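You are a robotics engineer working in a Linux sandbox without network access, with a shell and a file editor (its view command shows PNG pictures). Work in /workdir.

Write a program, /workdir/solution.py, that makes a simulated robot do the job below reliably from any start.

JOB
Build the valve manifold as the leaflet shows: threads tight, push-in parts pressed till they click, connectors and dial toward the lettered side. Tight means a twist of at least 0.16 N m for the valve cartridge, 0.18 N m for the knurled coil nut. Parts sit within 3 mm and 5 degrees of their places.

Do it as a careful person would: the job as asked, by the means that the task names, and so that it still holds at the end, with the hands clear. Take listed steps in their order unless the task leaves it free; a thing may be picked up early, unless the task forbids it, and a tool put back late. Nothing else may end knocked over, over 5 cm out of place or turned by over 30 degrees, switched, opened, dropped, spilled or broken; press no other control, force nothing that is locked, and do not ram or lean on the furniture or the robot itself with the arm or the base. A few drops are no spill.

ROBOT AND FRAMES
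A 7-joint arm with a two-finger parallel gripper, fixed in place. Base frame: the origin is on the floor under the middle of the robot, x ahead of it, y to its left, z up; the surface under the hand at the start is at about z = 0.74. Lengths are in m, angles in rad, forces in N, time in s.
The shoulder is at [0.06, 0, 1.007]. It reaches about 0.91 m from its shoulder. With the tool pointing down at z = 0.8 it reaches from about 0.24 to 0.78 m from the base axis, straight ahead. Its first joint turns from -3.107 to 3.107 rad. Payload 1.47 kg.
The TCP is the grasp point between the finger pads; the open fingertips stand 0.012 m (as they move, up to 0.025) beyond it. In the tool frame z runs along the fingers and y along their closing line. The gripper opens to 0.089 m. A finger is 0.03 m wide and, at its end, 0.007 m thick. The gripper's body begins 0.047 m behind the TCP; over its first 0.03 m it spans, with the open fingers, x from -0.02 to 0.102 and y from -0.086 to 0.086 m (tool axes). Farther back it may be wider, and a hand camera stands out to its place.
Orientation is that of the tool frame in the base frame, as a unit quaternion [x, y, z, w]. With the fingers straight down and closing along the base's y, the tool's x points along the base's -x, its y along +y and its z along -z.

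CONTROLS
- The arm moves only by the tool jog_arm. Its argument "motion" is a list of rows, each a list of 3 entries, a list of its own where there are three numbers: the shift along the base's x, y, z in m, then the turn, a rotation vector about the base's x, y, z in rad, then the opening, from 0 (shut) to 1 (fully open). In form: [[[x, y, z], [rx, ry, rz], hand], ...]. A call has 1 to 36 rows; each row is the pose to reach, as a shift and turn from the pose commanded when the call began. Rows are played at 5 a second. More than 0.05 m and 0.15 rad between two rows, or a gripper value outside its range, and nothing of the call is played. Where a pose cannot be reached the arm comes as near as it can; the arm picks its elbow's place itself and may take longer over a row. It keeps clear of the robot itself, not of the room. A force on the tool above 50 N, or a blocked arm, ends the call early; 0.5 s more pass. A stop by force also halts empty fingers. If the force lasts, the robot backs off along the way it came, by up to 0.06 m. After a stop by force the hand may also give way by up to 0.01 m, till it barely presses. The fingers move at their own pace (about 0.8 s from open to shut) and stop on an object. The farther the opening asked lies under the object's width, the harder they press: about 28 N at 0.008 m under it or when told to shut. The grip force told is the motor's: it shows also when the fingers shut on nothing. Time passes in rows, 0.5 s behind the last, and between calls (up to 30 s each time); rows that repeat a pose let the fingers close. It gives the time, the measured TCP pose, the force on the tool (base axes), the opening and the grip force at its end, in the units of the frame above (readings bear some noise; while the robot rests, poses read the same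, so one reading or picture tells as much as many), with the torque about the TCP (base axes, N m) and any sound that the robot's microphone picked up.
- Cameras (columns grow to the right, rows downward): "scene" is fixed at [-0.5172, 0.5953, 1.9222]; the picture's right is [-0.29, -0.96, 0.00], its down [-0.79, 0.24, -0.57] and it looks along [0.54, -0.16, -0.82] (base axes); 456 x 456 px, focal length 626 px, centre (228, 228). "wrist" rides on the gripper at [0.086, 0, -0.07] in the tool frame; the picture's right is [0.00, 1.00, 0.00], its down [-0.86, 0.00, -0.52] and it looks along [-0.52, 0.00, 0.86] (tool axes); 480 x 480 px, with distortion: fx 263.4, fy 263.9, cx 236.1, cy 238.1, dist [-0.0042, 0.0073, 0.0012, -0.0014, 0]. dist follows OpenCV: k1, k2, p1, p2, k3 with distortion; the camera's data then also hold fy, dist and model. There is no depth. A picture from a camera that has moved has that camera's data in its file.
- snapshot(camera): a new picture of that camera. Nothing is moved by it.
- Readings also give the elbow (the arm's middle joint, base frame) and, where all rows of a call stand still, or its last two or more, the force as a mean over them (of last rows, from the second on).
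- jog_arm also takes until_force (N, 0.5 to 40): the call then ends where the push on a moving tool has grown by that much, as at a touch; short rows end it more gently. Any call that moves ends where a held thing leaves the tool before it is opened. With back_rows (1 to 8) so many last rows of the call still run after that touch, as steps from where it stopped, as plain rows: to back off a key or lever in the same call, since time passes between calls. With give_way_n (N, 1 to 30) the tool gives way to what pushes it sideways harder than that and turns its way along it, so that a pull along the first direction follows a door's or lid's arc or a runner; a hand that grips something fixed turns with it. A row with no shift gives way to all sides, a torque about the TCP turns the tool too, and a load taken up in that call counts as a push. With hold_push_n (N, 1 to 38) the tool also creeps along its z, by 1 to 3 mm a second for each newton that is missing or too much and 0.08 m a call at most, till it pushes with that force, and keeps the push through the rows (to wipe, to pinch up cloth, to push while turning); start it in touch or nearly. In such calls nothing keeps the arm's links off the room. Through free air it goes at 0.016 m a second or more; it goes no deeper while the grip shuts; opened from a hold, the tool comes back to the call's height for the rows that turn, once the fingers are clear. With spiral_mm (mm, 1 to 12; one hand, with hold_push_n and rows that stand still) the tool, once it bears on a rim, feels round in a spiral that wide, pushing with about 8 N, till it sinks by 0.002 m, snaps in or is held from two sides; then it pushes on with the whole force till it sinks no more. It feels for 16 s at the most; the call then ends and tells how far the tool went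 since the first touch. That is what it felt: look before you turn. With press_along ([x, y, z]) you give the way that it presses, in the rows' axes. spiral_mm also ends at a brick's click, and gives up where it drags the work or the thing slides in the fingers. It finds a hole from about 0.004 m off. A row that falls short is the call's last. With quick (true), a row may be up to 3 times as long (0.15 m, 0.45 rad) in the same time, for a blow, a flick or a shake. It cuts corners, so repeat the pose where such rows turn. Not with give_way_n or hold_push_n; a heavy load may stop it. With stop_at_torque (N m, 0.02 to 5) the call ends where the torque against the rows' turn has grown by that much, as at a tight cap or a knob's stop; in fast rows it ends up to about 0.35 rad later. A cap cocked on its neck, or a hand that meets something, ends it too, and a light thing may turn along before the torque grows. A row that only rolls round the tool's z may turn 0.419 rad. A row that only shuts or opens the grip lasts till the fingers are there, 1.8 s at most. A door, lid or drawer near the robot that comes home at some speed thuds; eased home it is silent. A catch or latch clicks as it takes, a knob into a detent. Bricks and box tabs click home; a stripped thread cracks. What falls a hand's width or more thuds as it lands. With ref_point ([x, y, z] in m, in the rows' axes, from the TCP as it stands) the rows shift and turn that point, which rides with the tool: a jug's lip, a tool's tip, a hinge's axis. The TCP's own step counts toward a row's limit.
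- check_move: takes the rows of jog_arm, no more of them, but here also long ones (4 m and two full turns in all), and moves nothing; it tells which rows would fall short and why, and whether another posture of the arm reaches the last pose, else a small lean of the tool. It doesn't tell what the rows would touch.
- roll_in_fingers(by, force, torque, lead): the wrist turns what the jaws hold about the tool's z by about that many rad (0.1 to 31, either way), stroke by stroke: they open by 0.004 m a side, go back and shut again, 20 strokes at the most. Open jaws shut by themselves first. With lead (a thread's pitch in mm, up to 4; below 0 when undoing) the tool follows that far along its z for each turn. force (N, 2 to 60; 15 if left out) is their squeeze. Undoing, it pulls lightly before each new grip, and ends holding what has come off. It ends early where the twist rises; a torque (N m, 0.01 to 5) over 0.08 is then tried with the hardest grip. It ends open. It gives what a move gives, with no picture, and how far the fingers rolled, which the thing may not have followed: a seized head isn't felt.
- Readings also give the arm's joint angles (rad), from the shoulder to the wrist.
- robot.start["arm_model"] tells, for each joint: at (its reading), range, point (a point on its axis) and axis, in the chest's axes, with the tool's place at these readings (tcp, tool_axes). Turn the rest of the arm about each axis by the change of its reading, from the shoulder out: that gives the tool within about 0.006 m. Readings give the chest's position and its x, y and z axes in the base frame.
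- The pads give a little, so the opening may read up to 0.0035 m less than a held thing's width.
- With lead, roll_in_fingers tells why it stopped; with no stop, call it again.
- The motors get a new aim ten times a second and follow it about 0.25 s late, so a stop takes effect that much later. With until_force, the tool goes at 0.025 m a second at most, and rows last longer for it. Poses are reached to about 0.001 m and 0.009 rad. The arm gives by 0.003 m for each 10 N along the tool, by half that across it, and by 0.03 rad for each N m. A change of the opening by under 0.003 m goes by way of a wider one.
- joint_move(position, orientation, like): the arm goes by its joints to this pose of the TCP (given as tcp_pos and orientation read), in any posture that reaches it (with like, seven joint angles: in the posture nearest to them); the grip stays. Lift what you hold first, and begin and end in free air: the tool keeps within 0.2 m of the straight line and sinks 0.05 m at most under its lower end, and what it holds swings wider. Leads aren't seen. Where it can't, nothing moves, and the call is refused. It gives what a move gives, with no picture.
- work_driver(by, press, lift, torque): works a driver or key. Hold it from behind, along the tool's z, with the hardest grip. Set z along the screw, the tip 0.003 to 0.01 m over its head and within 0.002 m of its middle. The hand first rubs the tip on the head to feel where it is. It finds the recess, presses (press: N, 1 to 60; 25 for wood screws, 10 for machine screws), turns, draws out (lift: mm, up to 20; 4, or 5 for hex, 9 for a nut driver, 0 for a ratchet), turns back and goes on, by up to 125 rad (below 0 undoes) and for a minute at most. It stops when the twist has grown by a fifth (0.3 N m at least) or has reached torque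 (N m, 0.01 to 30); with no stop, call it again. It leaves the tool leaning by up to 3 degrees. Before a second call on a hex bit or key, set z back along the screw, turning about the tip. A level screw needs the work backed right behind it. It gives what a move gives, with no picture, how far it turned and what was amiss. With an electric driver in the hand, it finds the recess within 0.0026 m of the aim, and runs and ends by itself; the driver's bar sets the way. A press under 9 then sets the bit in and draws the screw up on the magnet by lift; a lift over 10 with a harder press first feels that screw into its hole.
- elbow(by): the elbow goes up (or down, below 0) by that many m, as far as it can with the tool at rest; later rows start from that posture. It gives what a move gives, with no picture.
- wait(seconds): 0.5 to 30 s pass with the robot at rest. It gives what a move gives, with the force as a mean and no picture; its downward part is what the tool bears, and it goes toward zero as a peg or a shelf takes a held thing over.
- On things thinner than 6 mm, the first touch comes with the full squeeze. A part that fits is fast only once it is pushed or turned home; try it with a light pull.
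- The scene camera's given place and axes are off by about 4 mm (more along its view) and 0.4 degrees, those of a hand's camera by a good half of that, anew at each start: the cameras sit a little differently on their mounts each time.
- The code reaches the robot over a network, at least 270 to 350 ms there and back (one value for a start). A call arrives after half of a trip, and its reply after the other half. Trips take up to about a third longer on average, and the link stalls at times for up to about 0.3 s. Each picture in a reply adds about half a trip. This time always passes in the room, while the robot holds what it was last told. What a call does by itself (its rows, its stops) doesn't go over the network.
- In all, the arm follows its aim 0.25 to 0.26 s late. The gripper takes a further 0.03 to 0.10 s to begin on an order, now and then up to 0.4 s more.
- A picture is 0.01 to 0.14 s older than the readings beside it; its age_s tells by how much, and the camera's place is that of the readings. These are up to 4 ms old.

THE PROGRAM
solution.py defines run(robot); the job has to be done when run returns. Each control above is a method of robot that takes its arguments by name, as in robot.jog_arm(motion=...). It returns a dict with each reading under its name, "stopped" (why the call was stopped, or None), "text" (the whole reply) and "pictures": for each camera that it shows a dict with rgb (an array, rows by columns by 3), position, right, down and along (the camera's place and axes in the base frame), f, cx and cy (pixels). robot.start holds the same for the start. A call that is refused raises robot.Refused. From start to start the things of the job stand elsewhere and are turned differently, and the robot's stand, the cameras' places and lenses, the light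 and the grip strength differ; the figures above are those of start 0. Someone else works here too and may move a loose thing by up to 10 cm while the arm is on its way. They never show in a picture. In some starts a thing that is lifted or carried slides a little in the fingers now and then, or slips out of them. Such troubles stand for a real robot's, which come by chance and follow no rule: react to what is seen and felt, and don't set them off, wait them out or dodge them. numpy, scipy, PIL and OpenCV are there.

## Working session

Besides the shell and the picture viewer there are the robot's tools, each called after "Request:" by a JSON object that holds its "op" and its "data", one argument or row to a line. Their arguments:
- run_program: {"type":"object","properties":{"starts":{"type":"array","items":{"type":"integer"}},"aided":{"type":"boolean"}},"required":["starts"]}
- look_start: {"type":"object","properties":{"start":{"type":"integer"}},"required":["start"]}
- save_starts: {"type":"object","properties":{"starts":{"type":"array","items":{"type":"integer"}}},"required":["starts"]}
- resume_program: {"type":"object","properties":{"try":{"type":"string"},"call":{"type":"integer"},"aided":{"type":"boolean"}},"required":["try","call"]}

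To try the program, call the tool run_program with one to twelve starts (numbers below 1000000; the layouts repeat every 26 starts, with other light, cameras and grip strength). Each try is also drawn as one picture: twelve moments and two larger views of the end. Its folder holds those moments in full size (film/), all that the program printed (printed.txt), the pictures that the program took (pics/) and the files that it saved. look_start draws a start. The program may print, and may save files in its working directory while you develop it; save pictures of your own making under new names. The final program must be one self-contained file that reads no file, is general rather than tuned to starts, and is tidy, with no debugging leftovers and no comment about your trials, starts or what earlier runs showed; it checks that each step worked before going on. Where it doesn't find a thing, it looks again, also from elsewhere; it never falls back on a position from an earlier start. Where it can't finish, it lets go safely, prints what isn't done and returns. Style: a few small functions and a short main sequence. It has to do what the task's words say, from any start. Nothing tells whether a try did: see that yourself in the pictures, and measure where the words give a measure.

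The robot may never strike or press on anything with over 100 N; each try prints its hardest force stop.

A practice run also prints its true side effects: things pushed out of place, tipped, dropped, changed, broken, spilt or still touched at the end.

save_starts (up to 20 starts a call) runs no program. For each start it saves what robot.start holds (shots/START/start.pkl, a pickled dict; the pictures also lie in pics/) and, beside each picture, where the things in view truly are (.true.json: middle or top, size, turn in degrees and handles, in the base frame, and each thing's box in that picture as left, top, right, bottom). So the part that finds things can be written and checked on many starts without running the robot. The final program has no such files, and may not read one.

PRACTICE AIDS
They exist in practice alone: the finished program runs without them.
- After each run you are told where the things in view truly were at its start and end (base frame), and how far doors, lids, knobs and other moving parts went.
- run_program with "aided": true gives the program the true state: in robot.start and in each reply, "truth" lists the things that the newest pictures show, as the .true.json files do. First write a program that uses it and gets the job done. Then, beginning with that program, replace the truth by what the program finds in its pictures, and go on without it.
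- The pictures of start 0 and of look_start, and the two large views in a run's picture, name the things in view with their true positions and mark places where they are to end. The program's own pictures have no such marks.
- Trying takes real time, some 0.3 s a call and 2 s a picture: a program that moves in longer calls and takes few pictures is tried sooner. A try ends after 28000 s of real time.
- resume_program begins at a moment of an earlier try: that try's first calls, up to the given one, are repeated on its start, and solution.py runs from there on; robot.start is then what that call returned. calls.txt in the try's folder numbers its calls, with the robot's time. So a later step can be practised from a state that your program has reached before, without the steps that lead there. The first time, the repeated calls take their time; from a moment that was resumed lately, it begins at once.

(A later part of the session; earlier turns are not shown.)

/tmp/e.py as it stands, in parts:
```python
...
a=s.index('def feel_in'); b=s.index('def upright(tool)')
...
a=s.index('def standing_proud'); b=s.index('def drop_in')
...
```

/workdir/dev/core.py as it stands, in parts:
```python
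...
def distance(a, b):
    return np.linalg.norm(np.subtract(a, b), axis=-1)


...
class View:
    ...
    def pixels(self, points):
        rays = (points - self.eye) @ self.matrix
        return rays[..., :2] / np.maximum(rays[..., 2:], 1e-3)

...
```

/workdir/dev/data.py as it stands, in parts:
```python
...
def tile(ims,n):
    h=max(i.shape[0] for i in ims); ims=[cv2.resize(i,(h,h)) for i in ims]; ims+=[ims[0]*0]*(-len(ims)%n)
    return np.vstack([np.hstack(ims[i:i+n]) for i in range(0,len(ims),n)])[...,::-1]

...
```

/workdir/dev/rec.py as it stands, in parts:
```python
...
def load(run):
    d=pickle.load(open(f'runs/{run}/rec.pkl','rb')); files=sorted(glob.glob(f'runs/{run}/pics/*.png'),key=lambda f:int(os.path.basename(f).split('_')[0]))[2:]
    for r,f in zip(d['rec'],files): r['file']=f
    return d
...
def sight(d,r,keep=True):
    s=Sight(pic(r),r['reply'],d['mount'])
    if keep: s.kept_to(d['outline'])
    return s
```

```bash
cd /workdir/dev; cat f_plan.py g_cell.py
```

```text
# ---------------------------------------------------------------- planning grasps

TURNS = np.arange(24) * np.pi / 12
ROUND = np.array([heading(turn) for turn in TURNS])
ALONG_X, ALONG_Y, ALONG_Z = ROUND[::12], ROUND[6::12], np.array([UP, -UP])

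# Where a part can be held: the two ends of the line that the pads meet, the width (all in mm) and the
# directions in which the fingers can close. A part is fitted by its first grip.
GRIPS = {
    "strainer": [((0, 0, 4), (0, 0, 18), 16.4, ROUND), ((0, 0, 0), (0, 0, 9), 16.4, ROUND)],
    "poppet": [((0, 0, 7), (0, 0, 22), 13.6, ROUND), ((0, 0, 0), (0, 0, 10), 13.6, ROUND)],
    "cartridge": [((0, 0, 31), (0, 0, 58), 14, ROUND), ((0, 0, 17), (0, 0, 29), 30, ROUND),
                  ((-3, 0, 0), (3, 0, 76), 76, ALONG_Z), ((0, 0, 2), (0, 0, 16), 18, ROUND)],
    "bung": [((0, 0, 10), (0, 0, 24), 20.8, ROUND), ((0, 0, 0), (0, 0, 9), 15.5, ROUND)],
    "stopper": [((0, 0, 9), (0, 0, 23), 18.8, ROUND), ((0, 0, 0), (0, 0, 9), 12.5, ROUND)],
    "coil": [((0, 0, 18), (0, 0, 40), 38, ROUND), ((0, -10, 0), (0, 10, 40), 40, ALONG_Z)],
    "nut": [((0, 0, 1), (0, 0, 15), 28, ROUND)],
    "connector": [((0, 0, 6), (0, 0, 26), 26, ALONG_Y), ((0, 0, 6), (0, 0, 26), 26, ALONG_X),
                  ((0, 0, 6), (0, 0, 26), 36, ROUND)],
    "gauge": [((-10, 0, 44), (10, 0, 44), 42, ALONG_Y), ((0, 0, 34), (0, 0, 58), 21, ALONG_X),
              ((-4, 0, 0), (4, 0, 66), 66, ALONG_Z)],
}
LEANS = (0, 0.2, -0.2, 0.4, -0.44, -0.52, -0.6, 0.6, 0.8, 0.97, 1.05, 1.13)

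Plan = namedtuple("Plan", "thing grasp width opening goal")


def grasps(thing, step=None):
    """Ways to hold the thing, or for a step those by which it can be fitted.

    Each is a tool pose at the middle of the grip, the grip's width, the shifts from that pose at which the
    pads have enough of the thing, and the cost of each shift.
    """
    for rank, (start, end, width, closings) in enumerate(GRIPS[thing.kind][:1 if step else None]):
        line, width = apply(thing.frame, np.linspace(start, end, 15) / 1000), width / 1000
        middle = line.mean(0)
        if step:
            offsets = [0] if step.torque else np.arange(-9, 10, 3), [(start[2] + end[2]) / 2 - 1000 * step.tips]
        else:
            offsets = np.arange(-9, 10, 3), np.arange(-3, 20, 1.5)
        across, depth = np.reshape(np.meshgrid(*offsets), (2, -1)) / 1000
        shifts = np.c_[across, 0 * depth, depth - tip_reach(width)]
        for closing in closings @ thing.frame[:3, :3].T:
            yaw = np.arctan2(closing[0], -closing[1])
            for lean in LEANS[:1 if step else None] if abs(closing[2]) < 0.17 else ():
                axes = hand_axes(yaw, lean)
                x, _, z = ((line - middle) @ axes).T[..., None]
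                holds = (np.clip((depth - z) / 0.005, 0, 1) * (np.abs(across - x) < 0.014)).mean(0)
                costs = (rank + abs(lean) + 0.1 * abs(wrap(yaw - bearing(middle))) + 60 * np.abs(across)
                         + 10 * depth - 3 * holds)
                yield pose(middle, axes), width, shifts[holds > 0.3], costs[holds > 0.3]


def clear(points, tool, boxes, shifts=np.zeros((1, 3)), margin=0.0):
    """For each shift of the tool along its own axes, whether its boxes are clear of the bench and the points."""
    lowest = (box_corners(boxes) @ tool[2, :3]).min() + tool[2, 3]
    free = lowest + shifts @ tool[2, :3] > BENCH + 0.0015
    local = (points - tool[:3, 3]) @ tool[:3, :3]
    local = local[np.abs(local[:, 1]) < boxes[:, 1, 1].max()]
    for low, high in boxes + [[-margin, 0, 0], [margin, 0, 0]]:
        if free.any():
            near = local[((local > low + shifts.min(0)) & (local < high + shifts.max(0))).all(1), None] - shifts[free]
            free[free] = ~((near > low) & (near < high)).all(2).any(0)
    return free


class Planner:
    """Finds poses in which the hand is in reach and clear of the bench and of these things."""

    def __init__(self, arm, things):
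        self.arm, self.reached = arm, {}
        self.tree = cKDTree(np.vstack([thing.skin() for thing in things]))

    def around(self, tool):
        """The points of the things that the hand may meet at about this pose."""
        lists = self.tree.query_ball_point(apply(tool, [(0, 0, -0.03), (0, 0, -0.21)]), 0.16)
        return self.tree.data[lists[0] + lists[1]]

    def in_reach(self, tool):
        """Whether the arm can travel to this pose."""
        key = tuple(np.round(tool[:3] / (0.05, 0.05, 0.05, 0.01)).ravel())
        if key not in self.reached:
            stages = [tool, lifted(tool), drawn_in(tool)]
            postures = list(itertools.takewhile(lambda angles: angles is not None, map(self.arm.posture, stages)))
            boxes = hand_boxes(0.04) + [[-0.01], [0.01]]
            self.reached[key] = (len(postures) == 3 and np.abs(np.diff(postures, axis=0)[:, 4::2]).max() < 0.7
                                 and reach_of(apply(stages[2], (0, 0, -0.25))) < 0.66
                                 and all(clear(self.around(at), at, boxes) for at in np.linspace(*stages[1:], 4)))
        return self.reached[key]

    def move(self, thing, goals, step=None, plays=(0.006, 0.003)):
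        """A plan to bring the thing to one of these poses, with as much play round the fingers as can be had."""
        carries, own = np.reshape(goals, (-1, 4, 4)) @ np.linalg.inv(thing.frame), thing.skin()
        for play in plays:
            options = []
            for grasp, width, shifts, costs in grasps(thing, step):
                tools, boxes = carries @ grasp, hand_boxes(width + 0.003, play)
                fair = np.flatnonzero((np.abs(tools[:, 2, 1]) < 0.05) & (tools[:, 2, 2] < -0.4))
                if not len(fair) or not len(shifts):
                    continue
                if (free := clear(np.vstack([own, self.around(grasp)]), grasp, boxes, shifts, 0.6 * play)).any():
                    fair = sorted(fair, key=lambda i: -tools[i, :3, 0] @ heading(bearing(tools[i, :3, 3])))
                    options.append((costs[free], shifts[free], grasp, width, boxes, fair))
            for costs, shifts, grasp, width, boxes, fair in sorted(options, key=lambda option: option[0].min()):
                for index in fair if self.in_reach(grasp @ pose(shifts[costs.argmin()])) else ():
                    tool = carries[index] @ grasp
                    if not clear(own[:0], tool, boxes, shifts).any():
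                        break
                    free = clear(self.around(tool), tool, boxes, shifts, 0.6 * play)
                    shift = pose(shifts[np.where(free, costs, np.inf).argmin()])
                    if free.any() and self.in_reach(tool @ shift) and self.in_reach(grasp @ shift):
                        return Plan(thing, grasp @ shift, width, width + 0.003 + 2 * play, goals[index])
        return None

    def free_spots(self, outline, near, radius):
        """Roomy places well inside the bench and in easy reach, the best first."""
        span = np.arange(-0.6, 0.6, 0.02)
        spots = grid(pose(SHOULDER * [1, 1, 0]), span, span).reshape(-1, 3)[:, :2]
        edges = ConvexHull(outline[:, :2]).equations
        spots = spots[((spots @ edges[:, :2].T + edges[:, 2]).max(1) < -0.07)
                      & (np.abs(distance(spots, SHOULDER[:2]) - 0.47) < 0.13)]
        room = cKDTree(self.tree.data[:, :2]).query(spots)[0] - radius
        chosen = []
        for index in np.argsort(0.05 * distance(spots, near[:2]) - np.minimum(room, 0.08)):
            if room[index] > 0.02 and all(distance(spots[index], spot) > 0.07 for spot in chosen):
                chosen.append(spots[index])
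        return chosen[:8]

    def rearrange(self, thing, outline):
        """A plan to stand the thing up at a free spot, or else to lay it down where that can be done next."""
        def poses(rest, spots, level=BENCH):
            yaws = TURNS[4:21:2] if thing.upright else TURNS[::2]     # what stands ends with its front not outward
            return [resting(kind, rest, *spot, bearing(spot) + yaw, level).frame for spot in spots for yaw in yaws]

        def stand_up(part, spots, **how):
            return self.move(part, poses(np.eye(3), spots, low), **how)

        kind, spots = thing.kind, self.free_spots(outline, thing.middle, thing.shape.radius)
        # Slanted fingers cannot take the smallest parts quite down to the bench.
        low = BENCH + 0.0025 * (kind in ("strainer", "poppet") and not thing.upright)
        plan = stand_up(thing, spots)
        for spot in () if plan or thing.upright else spots:
            if thing.frame[2, 2] < -0.9:        # what stands on its head is laid on its side first
                beds = [bed for turn in TURNS[6:19]
                        for bed in poses(spin([0, np.pi / 2, 0]) @ spin(UP * turn), [spot], low)]
            else:
                beds = [bed for bed in poses(thing.frame[:3, :3], [spot])
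                        if stand_up(Thing(kind, bed), [spot], plays=[0.009])]
            if plan := self.move(thing, beds):
                break
        return plan

    def drag(self, thing):
        """Two poses of the shut fingers: on the thing's top, and drawn from there toward more room."""
        def room(way):
            gaps = [self.tree.query(skin + way * length)[0].min() for length in (0.005, 0.01, 0.02, 0.04)]
            return np.minimum(gaps, 0.03).sum() - 0.3 * abs(reach_of(top + way * 0.04) - 0.5)

        skin = thing.skin()
        top = skin[skin[:, 2] > skin[:, 2].max() - 0.001].mean(0)
        shift = 0.04 * max(ROUND, key=room)
        for lean, turn in itertools.product(LEANS, TURNS):
            axes = hand_axes(bearing(top) + turn, lean)
            tools = [pose(point - axes[:, 2] * tip_reach(0), axes) for point in (top, top + shift)]
            if all(clear(self.around(tool), tool, hand_boxes(0, 0.002)) and self.in_reach(tool) for tool in tools):
                return tools
        raise Trouble(f"the fingers cannot get at the {thing.kind}")

    def look_pose(self, point, side):
        """A pose from which the hand camera has a close view of the point from about this side."""
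        outward, boxes = bearing(point), hand_boxes(FULL_OPEN) + [[-0.015], [0.015]]
        for turn, away, lean in itertools.product((0, 0.4, -0.4), (0.11, 0.15, 0.2), (0, 0.25, 0.5, 0.75, -0.25)):
            axes = spin(heading(outward - np.pi / 2) * lean) @ hand_axes(side + turn)
            tool = pose(point - away * axes[:, 2], axes)
            if self.in_reach(tool) and clear(self.around(tool), tool, boxes):
                return tool
        return None

# ---------------------------------------------------------------- knowing the bench

class Cell:
    """What is known of the bench and the things on it."""

    def __init__(self, arm):
        self.arm, self.mount = arm, np.zeros(6)
        self.outline, self.block, self.edges, self.held = np.zeros((0, 3)), None, None, None
        self.furniture, self.loose, self.fitted = [], [], []

    def things(self, *but):
        return [thing for thing in self.furniture + self.loose + self.fitted if thing not in but]

    def planner(self, *but):
        return Planner(self.arm, self.things(*but))

    def look(self, tool):
        self.arm.travel(tool)
        return Sight(self.arm.picture(), self.arm.reply, self.mount)

    def look_closely(self, tool):
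        return self.look(tool).kept_to(self.outline)

    def look_over(self, point, yaw):
        """A sight with the fingers pointing down at this point, or at the nearest one in reach."""
        for inward in sorted(np.arange(-0.1, 0.4, 0.02), key=abs):
            tool = pose(point - inward * heading(bearing(point)), hand_axes(yaw))
            if reach_of(tool[:3, 3]) < 0.6 and self.arm.posture(tool) is not None:
                return self.look(tool)
        raise Trouble("a place is out of reach")

    def look_at_block(self, block, turn=0.0):
        """A sight of the block's top, from over its far side if there is no turn."""
        return self.look_over(apply(block, (0, 0.031 - 0.045 * np.cos(turn), 0.15)), yaw_of(block) + np.pi / 2 + turn)

    def find_block(self):
        """The block's rough pose, from looks along the bench that begin at its middle."""
        scene = View(self.arm.picture("scene"))
        blue = scene.on_plane(np.argwhere(bench_pixels(log_shades(scene.rgb)))[:, ::-1], BENCH)
        middle = bearing(blue[distance(blue, SHOULDER) < 0.85].mean(0))
        for radius, turn in itertools.product((0.5, 0.59, 0.36), (0, 0.4, -0.4, 0.8, -0.8, 1.2, -1.2)):
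            sight = self.look_over(around_robot(radius, middle + turn, 1.03), middle + turn)
            if (block := match_bores(dark_spots(sight))) is not None:
                return block
        raise Trouble("the block is not found")

    def sweep(self, block, radius=None):
        """Sights of the whole bench, from along a line through the block or from an arc round the robot."""
        if radius is None:
            return [self.look_over(apply(block, (x, 0.02, 0.24)), yaw_of(block) + np.pi)
                    for x in np.linspace(-0.54, 0.45, 7)]
        turns = yaw_of(block) + np.pi / 2 + np.linspace(-1.0, 0.8, 8)
        return [self.look_over(around_robot(radius, turn, 1.03), turn - np.pi / 2) for turn in turns]

    def survey(self):
        """Measures the block's pose and the camera's mounting, and finds all things on the bench."""
        block = self.find_block()
        sights = [self.look_at_block(block, turn) for turn in (-np.pi / 2, 0, np.pi / 2)] + self.sweep(block)
        block, self.mount, error = calibrate(sights, block)
        if error > 0.4:
            raise Trouble("the views of the block do not agree")
        self.block, self.outline = Thing("block", block), bench_outline(sights[3:], self.outline)
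        self.edges = edge_offsets(sights[1], block, 0.0025)[0]
        sights = [sight.kept_to(self.outline) for sight in sights]
        self.furniture = [self.block] + discover(sights, [self.block], ("rack", "leaflet"), SHOULDER, 1.0, least=0.006)
        self.loose = discover(sights, self.furniture, PARTS, SHOULDER, 0.95)

    def follow_block(self):
        """Looks where the block is now, and takes the fitted parts along; gives the move that it has made."""
        start = self.block.frame
        for _ in range(3):
            sight = self.look_at_block(self.block.frame).kept_to(self.outline)
            frame = follow_edges(sight, self.block.frame, self.edges)
            block = refit(self.block, [sight], self.furniture[1:], 0.032) if frame is None else Thing("block", frame)
            if block is None:
                raise Trouble("the block is not found")
            move = block.frame @ np.linalg.inv(self.block.frame)
            self.fitted = [Thing(thing.kind, move @ thing.frame) for thing in self.fitted]
            self.block = self.furniture[0] = block
            if frame is not None:
                break
        return self.block.frame @ np.linalg.inv(start)

    def search(self, radius=None):
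        """Looks the bench over anew, and the tops of the block and the rack."""
        sights = self.sweep(self.block.frame, radius)
        self.outline, self.loose = bench_outline(sights, self.outline), []
        sights = [sight.kept_to(self.outline) for sight in sights]
        for support in [None] + [thing for thing in self.furniture if thing.kind != "leaflet"]:
            self.loose += discover(sights, self.things(), PARTS, SHOULDER, 0.95, support=support)

    def inspect(self, thing):
        """Renews what is known around a loose thing by close looks from two sides; gives those sights."""
        planner, level = self.planner(), thing.skin()[:, 2].min()
        walls = np.vstack([other.skin() for other in self.furniture if other.kind != "leaflet"])
        x, y, _ = thing.middle - walls[distance(walls, thing.middle).argmin()]
        tools = [planner.look_pose(thing.middle, np.arctan2(y, x) + turn) for turn in (-0.8, 0.8)]
        sights = [self.look_closely(tool) for tool in tools if tool is not None]
        for index, other in enumerate(self.loose):
            if distance(other.middle, thing.middle) < 0.15:
                self.loose[index] = other is not thing and refit(other, sights, self.things(other)) or other
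        self.loose.remove(thing)
        support = next((other for other in self.furniture if abs(other.skin()[:, 2].max() - level) < 0.003), None)
        self.loose += discover(sights, self.things(), PARTS, thing.middle, 0.13, support=support)
        return sights

    def find(self, kind):
        """A loose part of this kind that has just been seen from close by, and the sights of it."""
        searches = [0.59, 0.42, None, 0.52]
        for _ in range(12):
            while not (parts := [thing for thing in self.loose if thing.kind == kind]):
                if not searches:
                    raise DeadEnd(f"no {kind} is found")
                self.search(searches.pop(0))
            guess = min(parts, key=lambda part: distance(part.middle, self.block.middle) + (not part.upright))
            sights = self.inspect(guess)
            for part in self.loose:
                if part.kind == kind and part not in parts and distance(part.middle, guess.middle) < 0.015:
                    return part, sights
        raise Trouble(f"no {kind} is seen well")
```

```bash
cd /workdir/dev; cat h_job.py; cat log.py; cat rec.py; cat e12.py; cat t18.py; cat t24.py; cat lg.sh
```

```text
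# ---------------------------------------------------------------- handling parts

def close_on(arm, plan):
    """Shuts the fingers on a part; one that wedges askew reads too wide, and is gripped anew with the hand turned."""
    for turn in (0.12, -0.24, 0.12):
        if (width := arm.grip(0)) < plan.width + 0.0014:
            return width
        arm.grip(plan.opening)
        arm.jog(pose(arm.aim[:3, 3], spin(UP * turn) @ arm.aim[:3, :3]), rest=1)
    raise Trouble("the part does not sit square in the fingers")


def pick(cell, plan, sights):
    """Takes a part by the plan; what the cell notes as held has the grasp as it came out."""
    arm, thing = cell.arm, plan.thing
    arm.grip(plan.opening)
    sight, others = cell.look_closely(moved(plan.grasp, UP * 0.06)), cell.things(thing)
    seen = refit(thing, [sight], others)
    if not seen or distance(seen.middle, thing.middle) > 0.004:
        raise Trouble("the part is no longer where it was")
    grasp = moved(plan.grasp, (refit(thing, sights + [sight], others, 0.0008) or seen).middle - thing.middle)
    if arm.feel_to(grasp) > 0.003:
        raise Trouble("something is in the way of the fingers")
    width = close_on(arm, plan)
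    error = (arm.tool[:3, 3] - grasp[:3, 3]) @ grasp[:3, :3] * [1, 0, 1]     # the fingers centre it along their y
    if width < 0.68 * plan.width or arm.feel_to(moved(grasp, UP * 0.015), force=12) < -0.005:
        arm.grip(plan.opening)
        raise Trouble("the part does not come with the fingers")
    arm.load, cell.held = width, plan._replace(grasp=plan.grasp @ pose(error))
    cell.loose.remove(thing)


def tool_for(cell, frame):
    """The tool's pose that brings the held part into this one."""
    return frame @ np.linalg.inv(cell.held.thing.frame) @ cell.held.grasp


def put_down(cell, frame):
    """Sets the held part down on the bench in this pose."""
    arm, tool = cell.arm, tool_for(cell, frame)
    arm.travel(moved(tool, UP * 0.06))
    arm.feel_to(moved(tool, -UP * 0.001), force=3)
    arm.grip(cell.held.opening)
    cell.loose.append(Thing(cell.held.thing.kind, frame))
    arm.rise(0.06)


def drag(cell, part):
    """Draws a part out of a tight place, with the shut fingertips resting on it."""
    arm, (start, end) = cell.arm, cell.planner(part).drag(part)
    arm.travel(moved(start, UP * 0.05))
    arm.grip(0)
    arm.feel_to(moved(start, -UP * 0.004), force=2)
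    arm.jog(moved(arm.aim, (end - start)[:3, 3]), 0.004, hold_push_n=3, press_along=(-UP).tolist())
    arm.rise(0.05)


def make_ready(cell, part, sights):
    """Stands the part up at a free spot; if the fingers cannot get at it, moves a neighbour or drags the part out."""
    near = [thing for thing in cell.loose if distance(thing.middle, part.middle) < 0.1]
    for thing in sorted(near, key=lambda other: distance(other.middle, part.middle)):
        if plan := cell.planner(thing).rearrange(thing, cell.outline):
            pick(cell, plan, sights)
            return put_down(cell, plan.goal)
        if thing is part and not cell.planner(*near).rearrange(part, cell.outline):
            break
    drag(cell, part)


def fetch(cell, step, seats):
    """Takes a part so that it can be brought to one of the seats."""
    for _ in range(6):
        part, sights = cell.find(step.kind)
        if part.upright and (plan := cell.planner(part).move(part, seats, step)):
            return pick(cell, plan, sights)
        make_ready(cell, part, sights)
    raise Trouble(f"no {step.kind} can be taken")


# ---------------------------------------------------------------- fitting parts

def feel_in(arm, step, seat):
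    """Lowers the held part lightly into its place, going on from where a rim leads it; feels round where it sticks."""
    near = moved(seat, UP * (step.mouth - step.seat + 0.004))
    arm.clicked, spirals = False, [3, 4]
    arm.feel_to(near, force=4)
    arm.feel_to(moved(seat, (near - arm.tool)[:3, 3] * [1, 1, 0]), force=4)
    while not arm.clicked and (left := arm.above(seat)) > step.slack:
        if arm.feel_to(pose(arm.tool[:3, 3] - UP * left, arm.aim[:3, :3]), 6, 0.002) > max(step.slack, left - 0.0007):
            if not spirals:
                raise Trouble(f"the {step.kind} does not go in")
            arm.jog(arm.aim, rest=3, hold_push_n=8, spiral_mm=spirals.pop(0))


def upright(tool):
    return hand_axes(yaw_of(tool) + np.pi)


def standing_proud(arm, part, push=0):
    """Touches or presses a fitted part's top with the shut fingers; tells how far it then stands too high."""
    top = pose((*part.frame[:2, 3], part.skin()[:, 2].max() + tip_reach(0)), upright(arm.aim))
    arm.rise(top[2, 3] + 0.02 - arm.aim[2, 3])
    arm.grip(0)
    arm.go(moved(top, UP * 0.015), rest=1)
    if arm.feel_to(moved(top, -UP * 0.005), 3, 0.003) < 0.002:
        raise Trouble(f"the {part.kind} has fallen off")
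    if push:
        arm.push(push)
    height = arm.above(top)
    arm.rise(0.03)
    return height


def drop_in(arm, step, part, seat, opening):
    """Lets the part fall down its bore, and feels that it is gone."""
    arm.grip(opening)
    arm.go(moved(seat, UP * 0.0035), rest=1)
    if (width := arm.grip(0)) > 0.005:
        arm.load = width
        raise Trouble(f"the {step.kind} sticks in the bore's mouth")


def press_home(arm, step, part, seat, opening):
    """Pushes the part in till it clicks: in the grip if that holds firmly enough, or else on its top."""
    arm.load = 0.0
    if step.push and not arm.clicked:
        arm.push(step.push)
    arm.grip(opening)
    arm.rise(0.02)
    heights = [standing_proud(arm, part, push) for push in (22, 30, 38) if not arm.clicked]
    if not arm.clicked and heights[-1] > 0.001:
        raise DeadEnd(f"the {step.kind} does not click home")


def screw_home(arm, step, part, seat, opening):
    """Starts the thread, screws the part down by its hexagon or knurl till it is tight, and feels that it is down."""
    if arm.above(seat) < 0.002:
        raise Trouble(f"the {step.kind} does not meet its thread")
    arm.roll(6, 0.08)
    for _ in range(6):
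        arm.grip(0.042)
        arm.go(pose(apply(part.frame, UP * (step.wrench + tip_reach(0.027))), upright(arm.aim)), step=0.01)
        why = arm.roll(25, step.torque)
        slip = re.search(r"about ([\d.]+) N m", why)
        if ("rose to the torque" in why or slip and float(slip[1]) >= 0.22) and standing_proud(arm, part) < 0.0015:
            return
    raise DeadEnd(f"the {step.kind} does not get tight")


def slide_on(arm, step, part, seat, opening):
    arm.grip(opening)


def square_up(cell, coil):
    """Turns a coil on its stem till it is square to the block, by gripping the flats of its terminal."""
    arm, tool = cell.arm, pose(apply(coil, (0.035, 0, 0.006 + tip_reach(0.028))), hand_axes(yaw_of(coil) + np.pi))
    arm.travel(moved(tool, UP * 0.06))
    arm.grip(0.046)
    width = arm.feel_to(tool) < 0.003 and arm.grip(0)
    arm.grip(0.046)
    if abs(width - 0.028) > 0.002:
        raise Trouble("the coil does not sit square")


# A step's heights are those of the part's foot over the block's top: where it first meets its place (mouth) and
# where it ends or is let go (seat). It is in once it is within slack of that. The fingertips stand at tips over
# the foot to carry the part, and at wrench to screw it.
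Step = namedtuple("Step", "kind bores finish tips mouth seat slack yaws aside push torque wrench",
                  defaults=(TURNS, 0, 0, 0, 0))
FRONT = -np.pi / 2
STEPS = (
    Step("strainer", (5, 6), drop_in, 0.009, 0, -0.007, 0.002),
    Step("cartridge", (5, 6), screw_home, 0.032, 0, -0.016, 0.013, torque=0.4, wrench=0.0225),
    Step("poppet", (3, 4), drop_in, 0.011, 0, -0.009, 0.002),
    Step("bung", (3, 4), press_home, 0.0125, 0, -0.0098, 0.007),
    Step("stopper", (0, 1, 2), press_home, 0.0115, 0, -0.009, 0.006, push=12),
    Step("coil", (5, 6), slide_on, 0.020, 0.060, 0.012, 0.018, [FRONT]),
    Step("nut", (5, 6), screw_home, 0.003, 0.060, 0.0525, 0.012, torque=0.3, wrench=0.007),
    Step("connector", (5, 6), press_home, 0.008, 0.042, 0.0325, 0.006, [FRONT, -FRONT], -0.0345, push=15),
    Step("gauge", (7,), press_home, 0.034, 0, -0.012, 0.008, [FRONT], push=15),
)


def fit(cell, step, bore):
    """Fetches a part and fits it at this bore."""
    arm, (x, y, _) = cell.arm, BORES[bore]
    if step.kind in ("nut", "connector"):
        cell.follow_block()
        square_up(cell, cell.block.frame @ flat_pose(x, y, 0.012, FRONT))
    fetch(cell, step, [cell.block.frame @ flat_pose(x, y + step.aside, step.seat, yaw) for yaw in step.yaws])
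    part = Thing(step.kind, cell.follow_block() @ cell.held.goal)
    seat = tool_for(cell, part.frame)
    arm.travel(moved(seat, UP * (step.mouth - step.seat + 0.04)))
    feel_in(arm, step, seat)
    step.finish(arm, step, part, seat, cell.held.opening)
    if step.finish is not drop_in:
        cell.fitted.append(part)


def recover(cell):
    """Puts back what is held and looks the bench over."""
    if cell.arm.load:
        put_down(cell, cell.held.thing.frame)
    if cell.furniture:
        cell.search()


def persist(cell, action, *arguments):
    """Does the action, and tries it again after trouble; tells whether it got done."""
    for attempt in range(12):
        try:
            if attempt:
                recover(cell)
            action(cell, *arguments)
            return True
        except (Trouble, DeadEnd, cell.arm.robot.Refused) as trouble:
            print(f"Trouble: {trouble}.")
            if isinstance(trouble, DeadEnd):
                break
    return False


def run(robot):
    cell, to_do = Cell(Arm(robot)), [(step, bore) for step in STEPS for bore in step.bores]
    if persist(cell, Cell.survey):
        while to_do and persist(cell, fit, *to_do[0]):
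            to_do.pop(0)
    persist(cell, withdraw)
    print("Not fitted: " + ", ".join(step.kind for step, _ in to_do) if to_do else "The manifold is built.")


def withdraw(cell):
    """Puts back what is held and takes the hand away."""
    if cell.arm.load:
        put_down(cell, cell.held.thing.frame)
    cell.arm.rise(max(0.0, 1.0 - cell.arm.aim[2, 3]))


import pickle, time, sys, traceback
SKIP=('stopped','text','clock','tcp_pos','orientation','ft_force','torque','opening','gripper_force','joint angles','elbow','chest position','chest axes','pictures','truth',"joints allow a turn about the tool's z of")
LOGF=open('log.txt','w'); REC=[]; STATE={}
def L(*a): print(*a,file=LOGF,flush=True)
def callers(n=4,skip=2):
    f=sys._getframe(skip); names=[]
    while f and len(names)<n and f.f_code.co_name not in('run','<module>','persist'):
        if not f.f_code.co_name.startswith(('w_','<')): names.append(f.f_code.co_name)
        f=f.f_back
    return '<'.join(names)
def desc(t): return t and '%s(%.4f %.4f %.3f yaw %.0f tilt %.0f)'%(t.kind,*t.middle,np.degrees(yaw_of(t.frame)),np.degrees(np.arccos(np.clip(t.frame[2,2],-1,1))))
def wrapped(owner,name):
    def deco(w):
        old=owner[name] if isinstance(owner,dict) else getattr(owner,name)
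        def w_new(*a,**k): return w(old,*a,**k)
        owner.__setitem__(name,w_new) if isinstance(owner,dict) else setattr(owner,name,w_new)
    return deco
G=globals()
@wrapped(Arm,'note')
def w_note(old,arm,l,goal=None):
    STATE['n']=STATE.get('n',0)+1
    extra={k:v for k,v in l.items() if k not in SKIP and not k.startswith(('stopped in','stops so'))}
    t=tool_pose(l); g=t if goal is None else goal; e=t[:3,3]-g[:3,3]; r=rotvec(t[:3,:3]@g[:3,:3].T)
    L('  #%d %6.1f'%(STATE['n'],l['clock']),callers(),l['tcp_pos'],'e','%.1f %.1f %.1f'%tuple(e*1000),'r %.0f %.0f %.0f'%tuple(r*1000),'F',extra.pop('mean force',l['ft_force']),'T',l['torque'],'w',l['opening'],l['gripper_force'],(l['stopped'] or '').split('; the commanded')[0],extra or '')
    return old(arm,l,goal)
@wrapped(Arm,'picture')
def w_picture(old,arm,camera='wrist'):
    STATE['n']=STATE.get('n',0)+1
    r=arm.robot.snapshot(camera=camera); p=r['pictures'][camera]; c=STATE.get('cell')
    REC.append(dict(n=STATE['n'],who=callers(),camera=camera,pic={k:v for k,v in p.items() if k!='rgb'},reply={k:v for k,v in arm.reply.items() if k not in('pictures','truth')},truth=r.get('truth'),step=STATE.get('step'),hold=STATE.get('hold'),
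        things=c and [(t.kind,t.frame) for t in c.things()]))
    STATE['truth']=r.get('truth'); L('  #%d picture'%STATE['n'],callers())
    return p
def versus(t):
    c=[u for u in STATE.get('truth') or [] if u['name'].endswith(t.kind)]
    if not c: return ''
    u=min(c,key=lambda u:distance(u['centre'],t.middle))
    return 'true %s yaw %s tilt %s err %.1f %.1f'%(u['centre'],u['yaw'],u['tilt'],*(1000*(t.middle-u['centre'])[:2]))
@wrapped(Cell,'survey')
def w_survey(old,cell):
    STATE['cell']=cell; t=time.process_time(); old(cell)
    L('SURVEY cpu %.0f'%(time.process_time()-t),(cell.mount*1000).round(1),*map(desc,cell.furniture))
    for t in cell.loose: L('    ',desc(t),versus(t))
    have=sorted(t.kind for t in cell.loose); want=sorted(s.kind for s in STEPS for b in s.bores)
    if have!=want: print('survey differs',[k for k in set(have+want) if have.count(k)>want.count(k)],'lack',[k for k in set(have+want) if have.count(k)<want.count(k)])
@wrapped(Cell,'search')
def w_search(old,cell,*a):
    old(cell,*a); L('SEARCH',*map(desc,cell.loose))
@wrapped(Cell,'inspect')
def w_inspect(old,cell,thing):
    r=old(cell,thing); L('INSPECT',desc(thing),len(r),'->',*[desc(t)+' '+versus(t) for t in cell.loose if distance(t.middle,thing.middle)<.03]); return r
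@wrapped(G,'calibrate')
def w_cal(old,*a):
    r=old(*a); L('CAL',r[0][:2,3],np.degrees(yaw_of(r[0])),r[2]); return r
@wrapped(G,'pick')
def w_pick(old,cell,plan,*a):
    L('PICK',desc(plan.thing),'width',plan.width,'play %.3f'%((plan.opening-plan.width-.003)/2),'lean %.2f'%np.arcsin(plan.grasp[2,0]),'to',desc(Thing(plan.thing.kind,plan.goal)))
    STATE['hold']=None; old(cell,plan,*a); STATE['hold']=tool_for(cell,np.eye(4))
@wrapped(G,'put_down')
def w_put(old,cell,frame):
    print('put',cell.held.thing.kind,'%.0f>%.0f'%(cell.held.thing.frame[2,2],frame[2,2]),STATE['n'],end='; '); L('PUT',desc(Thing(cell.held.thing.kind,frame))); return old(cell,frame)
@wrapped(Cell,'follow_block')
def w_follow(old,cell):
    b=cell.block.frame; r=old(cell); rel=np.linalg.inv(b)@cell.block.frame
    L('BLOCK moved %.1f %.1f %.2f'%(*rel[:2,3]*1000,np.degrees(yaw_of(rel))),desc(cell.block),versus(cell.block)); return r
@wrapped(G,'feel_in')
def w_feel(old,arm,step,seat):
    arm.picture(); return old(arm,step,seat)
@wrapped(G,'drag')
def w_drag(old,cell,part):
    print('drag',desc(part),STATE['n']); L('DRAG',desc(part)); return old(cell,part)
@wrapped(G,'standing_proud')
def w_proud(old,*a,**k):
    r=old(*a,**k); L('PROUD %.1f'%(1000*r)); return r
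@wrapped(G,'fit')
def w_fit(old,cell,step,bore):
    STATE['step']=(step.kind,bore); L('FIT',step.kind,bore); t=time.process_time()
    try: old(cell,step,bore)
    except Exception as e:
        L('TROUBLE',e); print(step.kind,bore,'#',STATE['n'],end=' '); raise
    L('DONE',step.kind,bore,'cpu %.1f'%(time.process_time()-t))
@wrapped(G,'run')
def w_run(old,robot):
    try: old(robot)
    finally:
        c=STATE.get('cell')
        pickle.dump(dict(rec=REC,mount=c and c.mount,outline=c and c.outline,model=robot.start['arm_model']),open('rec.pkl','wb'))
        import resource; print('clock',c and c.arm.reply['clock'],'calls',STATE.get('n'),'MB',resource.getrusage(0).ru_maxrss//1000,'cpu %.0f'%time.process_time())
exec(open('/workdir/dev/core.py').read()); exec(open('/workdir/dev/data.py').read())
import sys,types
def load(run):
    d=pickle.load(open(f'runs/{run}/rec.pkl','rb')); files=sorted(glob.glob(f'runs/{run}/pics/*.png'),key=lambda f:int(os.path.basename(f).split('_')[0]))[2:]
    for r,f in zip(d['rec'],files): r['file']=f
    return d
def pic(r): return dict(r['pic'],rgb=cv2.imread(r['file'])[...,::-1].copy())
def sight(d,r,keep=True):
    s=Sight(pic(r),r['reply'],d['mount'])
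    if keep: s.kept_to(d['outline'])
    return s
RNG=np.random.default_rng(int(time.time())); DROPPED=set()
@wrapped(G,'fetch')
def w_fetch(old,cell,step,seats):
    old(cell,step,seats); key=STATE['step']; arm=cell.arm
    if key not in DROPPED and key[0] in DROP_KINDS:
        DROPPED.add(key); p=arm.aim[:3,3].copy()
        arm.go(pose([*p[:2],0.88],arm.aim[:3,:3]))
        axis=heading(bearing(p)+np.pi/2+RNG.uniform(-.5,.5))
        arm.jog(pose([*p[:2],0.88],spin(-axis*RNG.uniform(.3,.8))@arm.aim[:3,:3]),rest=1)
        arm.grip(0.06); arm.robot.wait(seconds=2); STATE['n']+=1
        arm.jog(pose([*p[:2],0.93],upright(arm.aim)))
        raise Trouble('TEST DROP')
DROP_KINDS=('strainer','poppet','bung','stopper','coil','nut','connector','gauge','cartridge')
@wrapped(G,'persist')
def w_persist(old,cell,action,*a):
    r=old(cell,action,*a)
    if not r: print('GAVE UP',a and (a[0].kind,a[1]))
    return r or action is not Cell.survey
@wrapped(G,'put_down')
def w_put2(old,cell,frame):
    return old(cell,frame)
exec(open('/workdir/dev/rec.py').read())
d=load(sys.argv[1]); ns=list(map(int,sys.argv[2:])); ims=[]
for r in d['rec']:
    if r['n'] in ns:
        im=np.clip(pic(r)['rgb']*1.5,0,255).astype(np.uint8); cv2.putText(im,str(r['n']),(5,20),0,.7,(255,255,0),2); ims.append(im)
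cv2.imwrite('tmp/a.png',tile(ims,min(3,len(ims)) if len(ims)!=4 else 2))
exec(open('/workdir/dev/rec.py').read())
np.set_printoptions(precision=3,suppress=True,linewidth=200)
import time
def world(run,n):
    d=load(run); r=[r for r in d['rec'] if r['n']<=n][-1]; T=[Thing(*t) for t in r['things']]
    cell=Cell(Arm(types.SimpleNamespace(start=dict(r['reply'],arm_model=d['model'])))); cell.outline=d['outline']; cell.mount=d['mount']
    cell.furniture=[t for t in T if t.kind in FURNITURE]; cell.block=cell.furniture[0]; cell.loose=[t for t in T if t.kind not in FURNITURE]
    return cell
if __name__=='__main__':
    c=world('018_start115',285)
    for p in c.loose:
        if p.kind=='cartridge':
            t=time.time(); plan=c.planner(p).rearrange(p,c.outline); print(p.middle,plan and (plan.width,plan.opening,np.arcsin(plan.grasp[2,0]),plan.goal[2,2]),time.time()-t)
            t=time.time(); a,b=c.planner(p).drag(p); print(a[:3,3],(b-a)[:3,3],a[:3,2],time.time()-t)
#!/bin/bash
# lg.sh run from to
awk -v a=$2 -v b=$3 '/^  #/{n=substr($1,2)+0} n>=a&&n<=b' /workdir/runs/$1/log.txt | sed -e 's/ r [-0-9]* [-0-9]* [-0-9]* F/ F/; s/T \[[^]]*\] //; s/the force on the tool changed by as much as was asked/FORCE/; s/stopped in row/row/; s/jog<//; s/go<through<//' | cut -c1-${4:-210}
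```

```bash
cd /workdir; cp dev/core.py solution.py; cat dev/data.py; ls runs/027_start148 | head; python - <<'E'
exec(open('/workdir/dev/rec.py').read())
d=load('027_start148')
print([(r['n'],r['who'].split('<')[-1] if 0 else r['who']) for r in d['rec'] if 40<r['n']<165][:60])
E
```

```text
import glob,json,pickle,os
KIND={'strainer':'strainer','coil':'coil','poppet':'poppet','cartridge':'cartridge','nut':'nut','connector':'connector','bung':'bung','stopper':'stopper','gauge':'gauge'}
def true_thing(t):
    k=KIND.get(t['name'].split()[-1])
    if k is None or t['tilt']>3: return None
    off=-90 if k in('coil','connector','gauge') else 0
    return resting(k,np.eye(3),*t['centre'][:2],np.radians(t['yaw']+off))
def load_set(f):
    d=pickle.load(open(f,'rb'))
    cal=[View(r['pictures']['wrist']) for t,r,_ in d['views'] if t=='cal']
    block,mount,e=calibrate(cal,match_bores(dark_spots(cal[1])))
    return d,block,mount
def outline_img(s,things,gain=1.3,mask=True):
    im=np.clip(s.rgb*gain,0,255).astype(np.uint8); p=Patch(s,[])
    if mask: im[~s.evidence.any(2)]//=2
    for t in things:
        c=p.render(t); im[(c!=np.roll(c,1,0))|(c!=np.roll(c,1,1))]=(255,0,255)
    return im
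def tile(ims,n):
    h=max(i.shape[0] for i in ims); ims=[cv2.resize(i,(h,h)) for i in ims]; ims+=[ims[0]*0]*(-len(ims)%n)
    return np.vstack([np.hstack(ims[i:i+n]) for i in range(0,len(ims),n)])[...,::-1]

def all_truth(d):
    T=[]
    for tr in [d['start']['truth']]+[r['truth'] for _,r,_ in d['views']]:
        for t in tr:
            if t['name'].split()[-1] in KIND and all(distance(t['centre'],u['centre'])>.005 for u in T): T.append(t)
    return T
def compare(F,T,quals=None):
    left=list(F); errs=[]; msg=[]
    for t in T:
        k=t['name'].split()[-1]; c=[f for f in left if distance(f.middle[:2],t['centre'][:2])<.012]
        if not c: msg.append(f"MISS {k} {t['centre']}"); continue
        f=min(c,key=lambda f:distance(f.middle,t['centre'])); left.remove(f); tilt=np.degrees(np.arccos(np.clip(f.frame[2,2],-1,1)))
        if f.kind!=k or abs(tilt-t['tilt'])>10: msg.append(f"WRONG {k}/{t['tilt']} as {f.kind}/{tilt:.0f}"); continue
        errs.append(1000*distance(f.middle[:2],t['centre'][:2])); th=true_thing(t)
        if th and k in('coil','connector','gauge','cartridge'):
            m=dict(coil=360,gauge=360,connector=180,cartridge=60)[k]; e=(np.degrees(yaw_of(f.frame)-yaw_of(th.frame))+m/2)%m-m/2
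            if abs(e)>(4 if m>60 else 10): msg.append(f'yaw {k} {e:.0f}')
        if errs[-1]>2: msg.append(f'off {k} {errs[-1]:.1f}')
    msg+=[f'EXTRA {f.kind} {f.middle.round(3)} up={f.upright}' for f in left]
    return f'n={len(F)}/{len(T)} err {np.mean(errs):.1f} max {np.max(errs):.1f} '+'; '.join(msg)
calls.txt
film
film.png
log.txt
pics
printed.txt
rec.pkl
solution.py
[(46, 'look<look_over<sweep<search'), (48, 'look<look_over<sweep<search'), (50, 'look<look_over<sweep<search'), (52, 'look<look_over<sweep<search'), (54, 'look<look_over<sweep<search'), (56, 'look<look_over<sweep<search'), (58, 'look<look_over<sweep<search'), (61, 'look<look_closely<inspect<find'), (65, 'look<look_closely<inspect<find'), (70, 'look<look_closely<pick<fetch'), (76, 'look<look_over<look_at_block<follow_block'), (79, 'fit'), (88, 'look<look_over<sweep<search'), (90, 'look<look_over<sweep<search'), (92, 'look<look_over<sweep<search'), (94, 'look<look_over<sweep<search'), (96, 'look<look_over<sweep<search'), (98, 'look<look_over<sweep<search'), (100, 'look<look_over<sweep<search'), (102, 'look<look_over<sweep<search'), (105, 'look<look_over<sweep<search'), (107, 'look<look_over<sweep<search'), (109, 'look<look_over<sweep<search'), (111, 'look<look_over<sweep<search'), (113, 'look<look_over<sweep<search'), (115, 'look<look_over<sweep<search'), (117, 'look<look_over<sweep<search'), (119, 'look<look_over<sweep<search'), (122, 'look<look_over<sweep<search'), (124, 'look<look_over<sweep<search'), (126, 'look<look_over<sweep<search'), (128, 'look<look_over<sweep<search'), (130, 'look<look_over<sweep<search'), (132, 'look<look_over<sweep<search'), (134, 'look<look_over<sweep<search'), (137, 'look<look_closely<inspect<find'), (141, 'look<look_closely<inspect<find'), (145, 'look<look_over<sweep<search'),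 (147, 'look<look_over<sweep<search'), (149, 'look<look_over<sweep<search'), (151, 'look<look_over<sweep<search'), (153, 'look<look_over<sweep<search'), (155, 'look<look_over<sweep<search'), (157, 'look<look_over<sweep<search'), (159, 'look<look_over<sweep<search'), (163, 'look<look_closely<inspect<find')]
```

```bash
cd /workdir; grep -n -E "^(FIT|TROUBLE|SEARCH|INSPECT|PICK|PUT|DRAG|DONE)" runs/027_start148/log.txt | head -30 | cut -c1-420
```

```text
44:FIT strainer 5
53:INSPECT strainer(0.3468 0.0875 0.749 yaw 66 tilt 0) 2 -> strainer(0.3468 0.0872 0.749 yaw 81 tilt 0) true [0.346, 0.087, 0.749] yaw 21.0 tilt 0 err 0.8 0.2
54:PICK strainer(0.3468 0.0872 0.749 yaw 81 tilt 0) width 0.016399999999999998 play 0.006 lean 0.00 to strainer(0.5132 0.1585 0.784 yaw 75 tilt 0)
67:TROUBLE TEST DROP
82:SEARCH coil(0.6416 -0.0851 0.760 yaw 23 tilt 0) cartridge(0.3466 0.2481 0.751 yaw 95 tilt 99) coil(0.4590 -0.1923 0.760 yaw -99 tilt 0) gauge(0.5502 0.5322 0.773 yaw 4 tilt 0) cartridge(0.3914 0.5723 0.778 yaw 93 tilt 0) nut(0.3110 -0.2240 0.747 yaw 81 tilt 0) connector(0.4997 -0.0953 0.757 yaw 112 tilt 0) nut(0.3553 -0.0726 0.747 yaw 14 tilt 0) connector(0.5729 -0.3124 0.757 yaw 40 tilt 0) stopper(0.2978 0.2716 0
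83:FIT strainer 5
91:INSPECT strainer(0.4363 -0.0743 0.749 yaw 79 tilt 0) 2 -> strainer(0.4366 -0.0748 0.749 yaw -9 tilt 0) true [0.436, -0.075, 0.749] yaw 154.0 tilt 0 err 0.6 0.2
92:PICK strainer(0.4366 -0.0748 0.749 yaw -9 tilt 0) width 0.016399999999999998 play 0.006 lean 0.00 to strainer(0.5132 0.1585 0.784 yaw 15 tilt 0)
113:DONE strainer 5 cpu 2.5
114:FIT strainer 6
133:SEARCH coil(0.4587 -0.1912 0.760 yaw -102 tilt 0) coil(0.6399 -0.0842 0.760 yaw 24 tilt 0) connector(0.4994 -0.0951 0.757 yaw 113 tilt 0) cartridge(0.3456 0.2486 0.751 yaw 95 tilt 99) nut(0.3107 -0.2228 0.747 yaw 75 tilt 0) bung(0.3719 0.1727 0.752 yaw 5 tilt 0) connector(0.5729 -0.3120 0.757 yaw 37 tilt 0) gauge(0.5495 0.5322 0.773 yaw -1 tilt 0) bung(0.6138 0.1676 0.752 yaw 62 tilt 0) nut(0.3544 -0.0716 0.747 y
151:SEARCH coil(0.6400 -0.0853 0.760 yaw 23 tilt 0) coil(0.4594 -0.1913 0.760 yaw -100 tilt 0) cartridge(0.3460 0.2490 0.751 yaw 95 tilt 99) connector(0.4994 -0.0953 0.757 yaw 114 tilt 0) connector(0.5723 -0.3122 0.757 yaw 38 tilt 0) bung(0.6139 0.1679 0.752 yaw 40 tilt 0) nut(0.3550 -0.0722 0.747 yaw 81 tilt 0) nut(0.3108 -0.2232 0.747 yaw -29 tilt 0) cartridge(0.3915 0.5748 0.778 yaw -29 tilt 0) gauge(0.5511 0.5358
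167:SEARCH coil(0.6414 -0.0854 0.760 yaw 21 tilt 0) cartridge(0.3465 0.2479 0.751 yaw 95 tilt 99) coil(0.4590 -0.1919 0.760 yaw -100 tilt 0) gauge(0.5500 0.5319 0.773 yaw 6 tilt 0) cartridge(0.3915 0.5724 0.778 yaw 27 tilt 0) connector(0.4998 -0.0959 0.757 yaw 113 tilt 0) nut(0.3112 -0.2238 0.747 yaw -17 tilt 0) nut(0.3553 -0.0725 0.747 yaw -1 tilt 0) connector(0.5734 -0.3123 0.757 yaw 40 tilt 0) stopper(0.2981 0.271
175:INSPECT strainer(0.3178 0.0340 0.749 yaw -1 tilt 0) 2 -> bung(0.3164 0.0341 0.752 yaw 42 tilt 180) true [0.372, 0.172, 0.752] yaw -101.0 tilt 0 err -55.6 -137.9
194:SEARCH coil(0.4590 -0.1912 0.760 yaw -101 tilt 0) coil(0.6406 -0.0848 0.760 yaw 23 tilt 0) cartridge(0.3457 0.2483 0.751 yaw 95 tilt 99) connector(0.4996 -0.0953 0.757 yaw 112 tilt 0) bung(0.3688 0.1753 0.750 yaw -53 tilt 90) gauge(0.5493 0.5335 0.773 yaw -1 tilt 0) nut(0.3546 -0.0722 0.747 yaw 60 tilt 0) connector(0.5728 -0.3119 0.757 yaw 39 tilt 0) nut(0.3107 -0.2232 0.747 yaw 64 tilt 0) bung(0.6142 0.1679 0.75
195:TROUBLE no strainer is found
196:FIT cartridge 5
207:INSPECT cartridge(0.3907 0.5736 0.778 yaw 91 tilt 0) 2 -> cartridge(0.3912 0.5720 0.778 yaw -148 tilt 0) true [0.391, 0.572, 0.778] yaw 150.0 tilt 0 err 0.2 -0.0
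208:PICK cartridge(0.3912 0.5720 0.778 yaw -148 tilt 0) width 0.014 play 0.006 lean 0.00 to cartridge(0.5134 0.1581 0.804 yaw 165 tilt 0)
223:TROUBLE TEST DROP
239:SEARCH coil(0.6410 -0.0854 0.760 yaw 23 tilt 0) cartridge(0.3537 0.5367 0.751 yaw 175 tilt 99) cartridge(0.3464 0.2478 0.751 yaw 95 tilt 99) coil(0.4589 -0.1931 0.760 yaw -99 tilt 0) gauge(0.5505 0.5322 0.773 yaw 3 tilt 0) connector(0.4996 -0.0955 0.757 yaw 113 tilt 0) nut(0.3553 -0.0723 0.747 yaw 42 tilt 0) nut(0.3110 -0.2239 0.747 yaw 82 tilt 0) connector(0.5732 -0.3120 0.757 yaw 39 tilt 0) stopper(0.2981 0.271
240:FIT cartridge 5
249:INSPECT cartridge(0.3693 0.1873 0.751 yaw 13 tilt 99) 2 -> bung(0.3721 0.1721 0.752 yaw 76 tilt 0) true [0.372, 0.172, 0.752] yaw -101.0 tilt 0 err 0.1 0.1 poppet(0.3673 0.2098 0.751 yaw 67 tilt 0) true [0.367, 0.209, 0.751] yaw -35.0 tilt 0 err 0.3 0.8
258:INSPECT cartridge(0.3464 0.2478 0.751 yaw 95 tilt 99) 2 -> cartridge(0.3463 0.2479 0.751 yaw 94 tilt 99) true [0.345, 0.248, 0.751] yaw 80.0 tilt 99 err 1.3 -0.1
259:PICK cartridge(0.3463 0.2479 0.751 yaw 94 tilt 99) width 0.014 play 0.006 lean 0.00 to cartridge(0.3800 -0.3400 0.751 yaw 48 tilt 99)
268:PUT cartridge(0.3800 -0.3400 0.751 yaw 48 tilt 99)
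284:INSPECT cartridge(0.3800 -0.3400 0.751 yaw 48 tilt 99) 2 -> cartridge(0.3812 -0.3401 0.751 yaw 47 tilt 99) true [0.38, -0.34, 0.751] yaw 32.0 tilt 99 err 1.2 -0.1
285:PICK cartridge(0.3812 -0.3401 0.751 yaw 47 tilt 99) width 0.03 play 0.006 lean 1.05 to cartridge(0.3800 -0.3400 0.778 yaw -137 tilt 0)
296:PUT cartridge(0.3800 -0.3400 0.778 yaw -137 tilt 0)
315:INSPECT cartridge(0.3800 -0.3400 0.778 yaw -137 tilt 0) 2 -> cartridge(0.3809 -0.3392 0.778 yaw 43 tilt 0) true [0.381, -0.34, 0.778] yaw 103.0 tilt 0 err -0.1 0.8
```

```bash
cd /workdir; cat > dev/t30.py <<'E'
exec(open('/workdir/dev/rec.py').read())
# crops: run x y z n...
d=load(sys.argv[1]); p=np.array(list(map(float,sys.argv[2:5]))); ns=list(map(int,sys.argv[5:])); ims=[]
for r in d['rec']:
    if r['n'] in ns:
        s=sight(d,r); u,v=s.pixels(p); R=int(.028*263/distance(p,s.eye))
        im=cv2.getRectSubPix(np.clip(s.rgb*1.6,0,255).astype(np.uint8),(2*R,2*R),(float(u),float(v))); im=cv2.resize(im,(300,300),interpolation=cv2.INTER_CUBIC)
        cv2.putText(im,str(r['n']),(5,20),0,.7,(255,255,0),2); ims.append(im)
cv2.imwrite('tmp/a.png',tile(ims,min(4,len(ims))))
E
python dev/t30.py 027_start148 0.316 0.034 0.748 137 141 50 52; cp tmp/a.png tmp/b.png; grep -E "^(INSPECT|TROUBLE|FIT)" runs/027_start150/log.txt | head -12 | cut -c1-300; grep -n "picture look<look_closely" runs/027_start150/log.txt | head -20
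```

```text
FIT strainer 5
INSPECT strainer(0.4809 -0.1445 0.749 yaw -6 tilt 0) 2 -> strainer(0.4810 -0.1439 0.749 yaw 33 tilt 0) true [0.482, -0.144, 0.749] yaw 57.0 tilt 0 err -1.0 0.1
TROUBLE TEST DROP
FIT strainer 5
INSPECT strainer(0.4439 -0.1812 0.749 yaw -0 tilt 0) 2 -> strainer(0.4442 -0.1815 0.749 yaw 69 tilt 0) true [0.445, -0.182, 0.749] yaw -165.0 tilt 0 err -0.8 0.5
FIT strainer 6
TROUBLE no strainer is found
FIT cartridge 5
INSPECT cartridge(0.7075 0.1795 0.778 yaw 163 tilt 0) 2 -> cartridge(0.7067 0.1788 0.778 yaw -137 tilt 0) true [0.708, 0.178, 0.778] yaw -15.0 tilt 0 err -1.3 0.8
TROUBLE TEST DROP
FIT cartridge 5
INSPECT cartridge(0.4260 0.3100 0.778 yaw 5 tilt 0) 2 -> cartridge(0.4266 0.3102 0.778 yaw -175 tilt 0) true [0.427, 0.31, 0.778] yaw 69.0 tilt 0 err -0.4 0.2
49:  #28 picture look<look_closely<inspect<find
53:  #32 picture look<look_closely<inspect<find
60:  #37 picture look<look_closely<pick<fetch
88:  #63 picture look<look_closely<inspect<find
92:  #67 picture look<look_closely<inspect<find
99:  #72 picture look<look_closely<pick<fetch
194:  #158 picture look<look_closely<inspect<find
200:  #164 picture look<look_closely<inspect<find
209:  #171 picture look<look_closely<pick<fetch
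238:  #198 picture look<look_closely<inspect<find
242:  #202 picture look<look_closely<inspect<find
249:  #207 picture look<look_closely<pick<fetch
278:  #232 picture look<look_closely<inspect<find
284:  #238 picture look<look_closely<inspect<find
293:  #245 picture look<look_closely<pick<make_ready
310:  #261 picture look<look_closely<inspect<find
314:  #265 picture look<look_closely<inspect<find
319:  #269 picture look<look_closely<inspect<find
323:  #273 picture look<look_closely<inspect<find
328:  #277 picture look<look_closely<inspect<find
```

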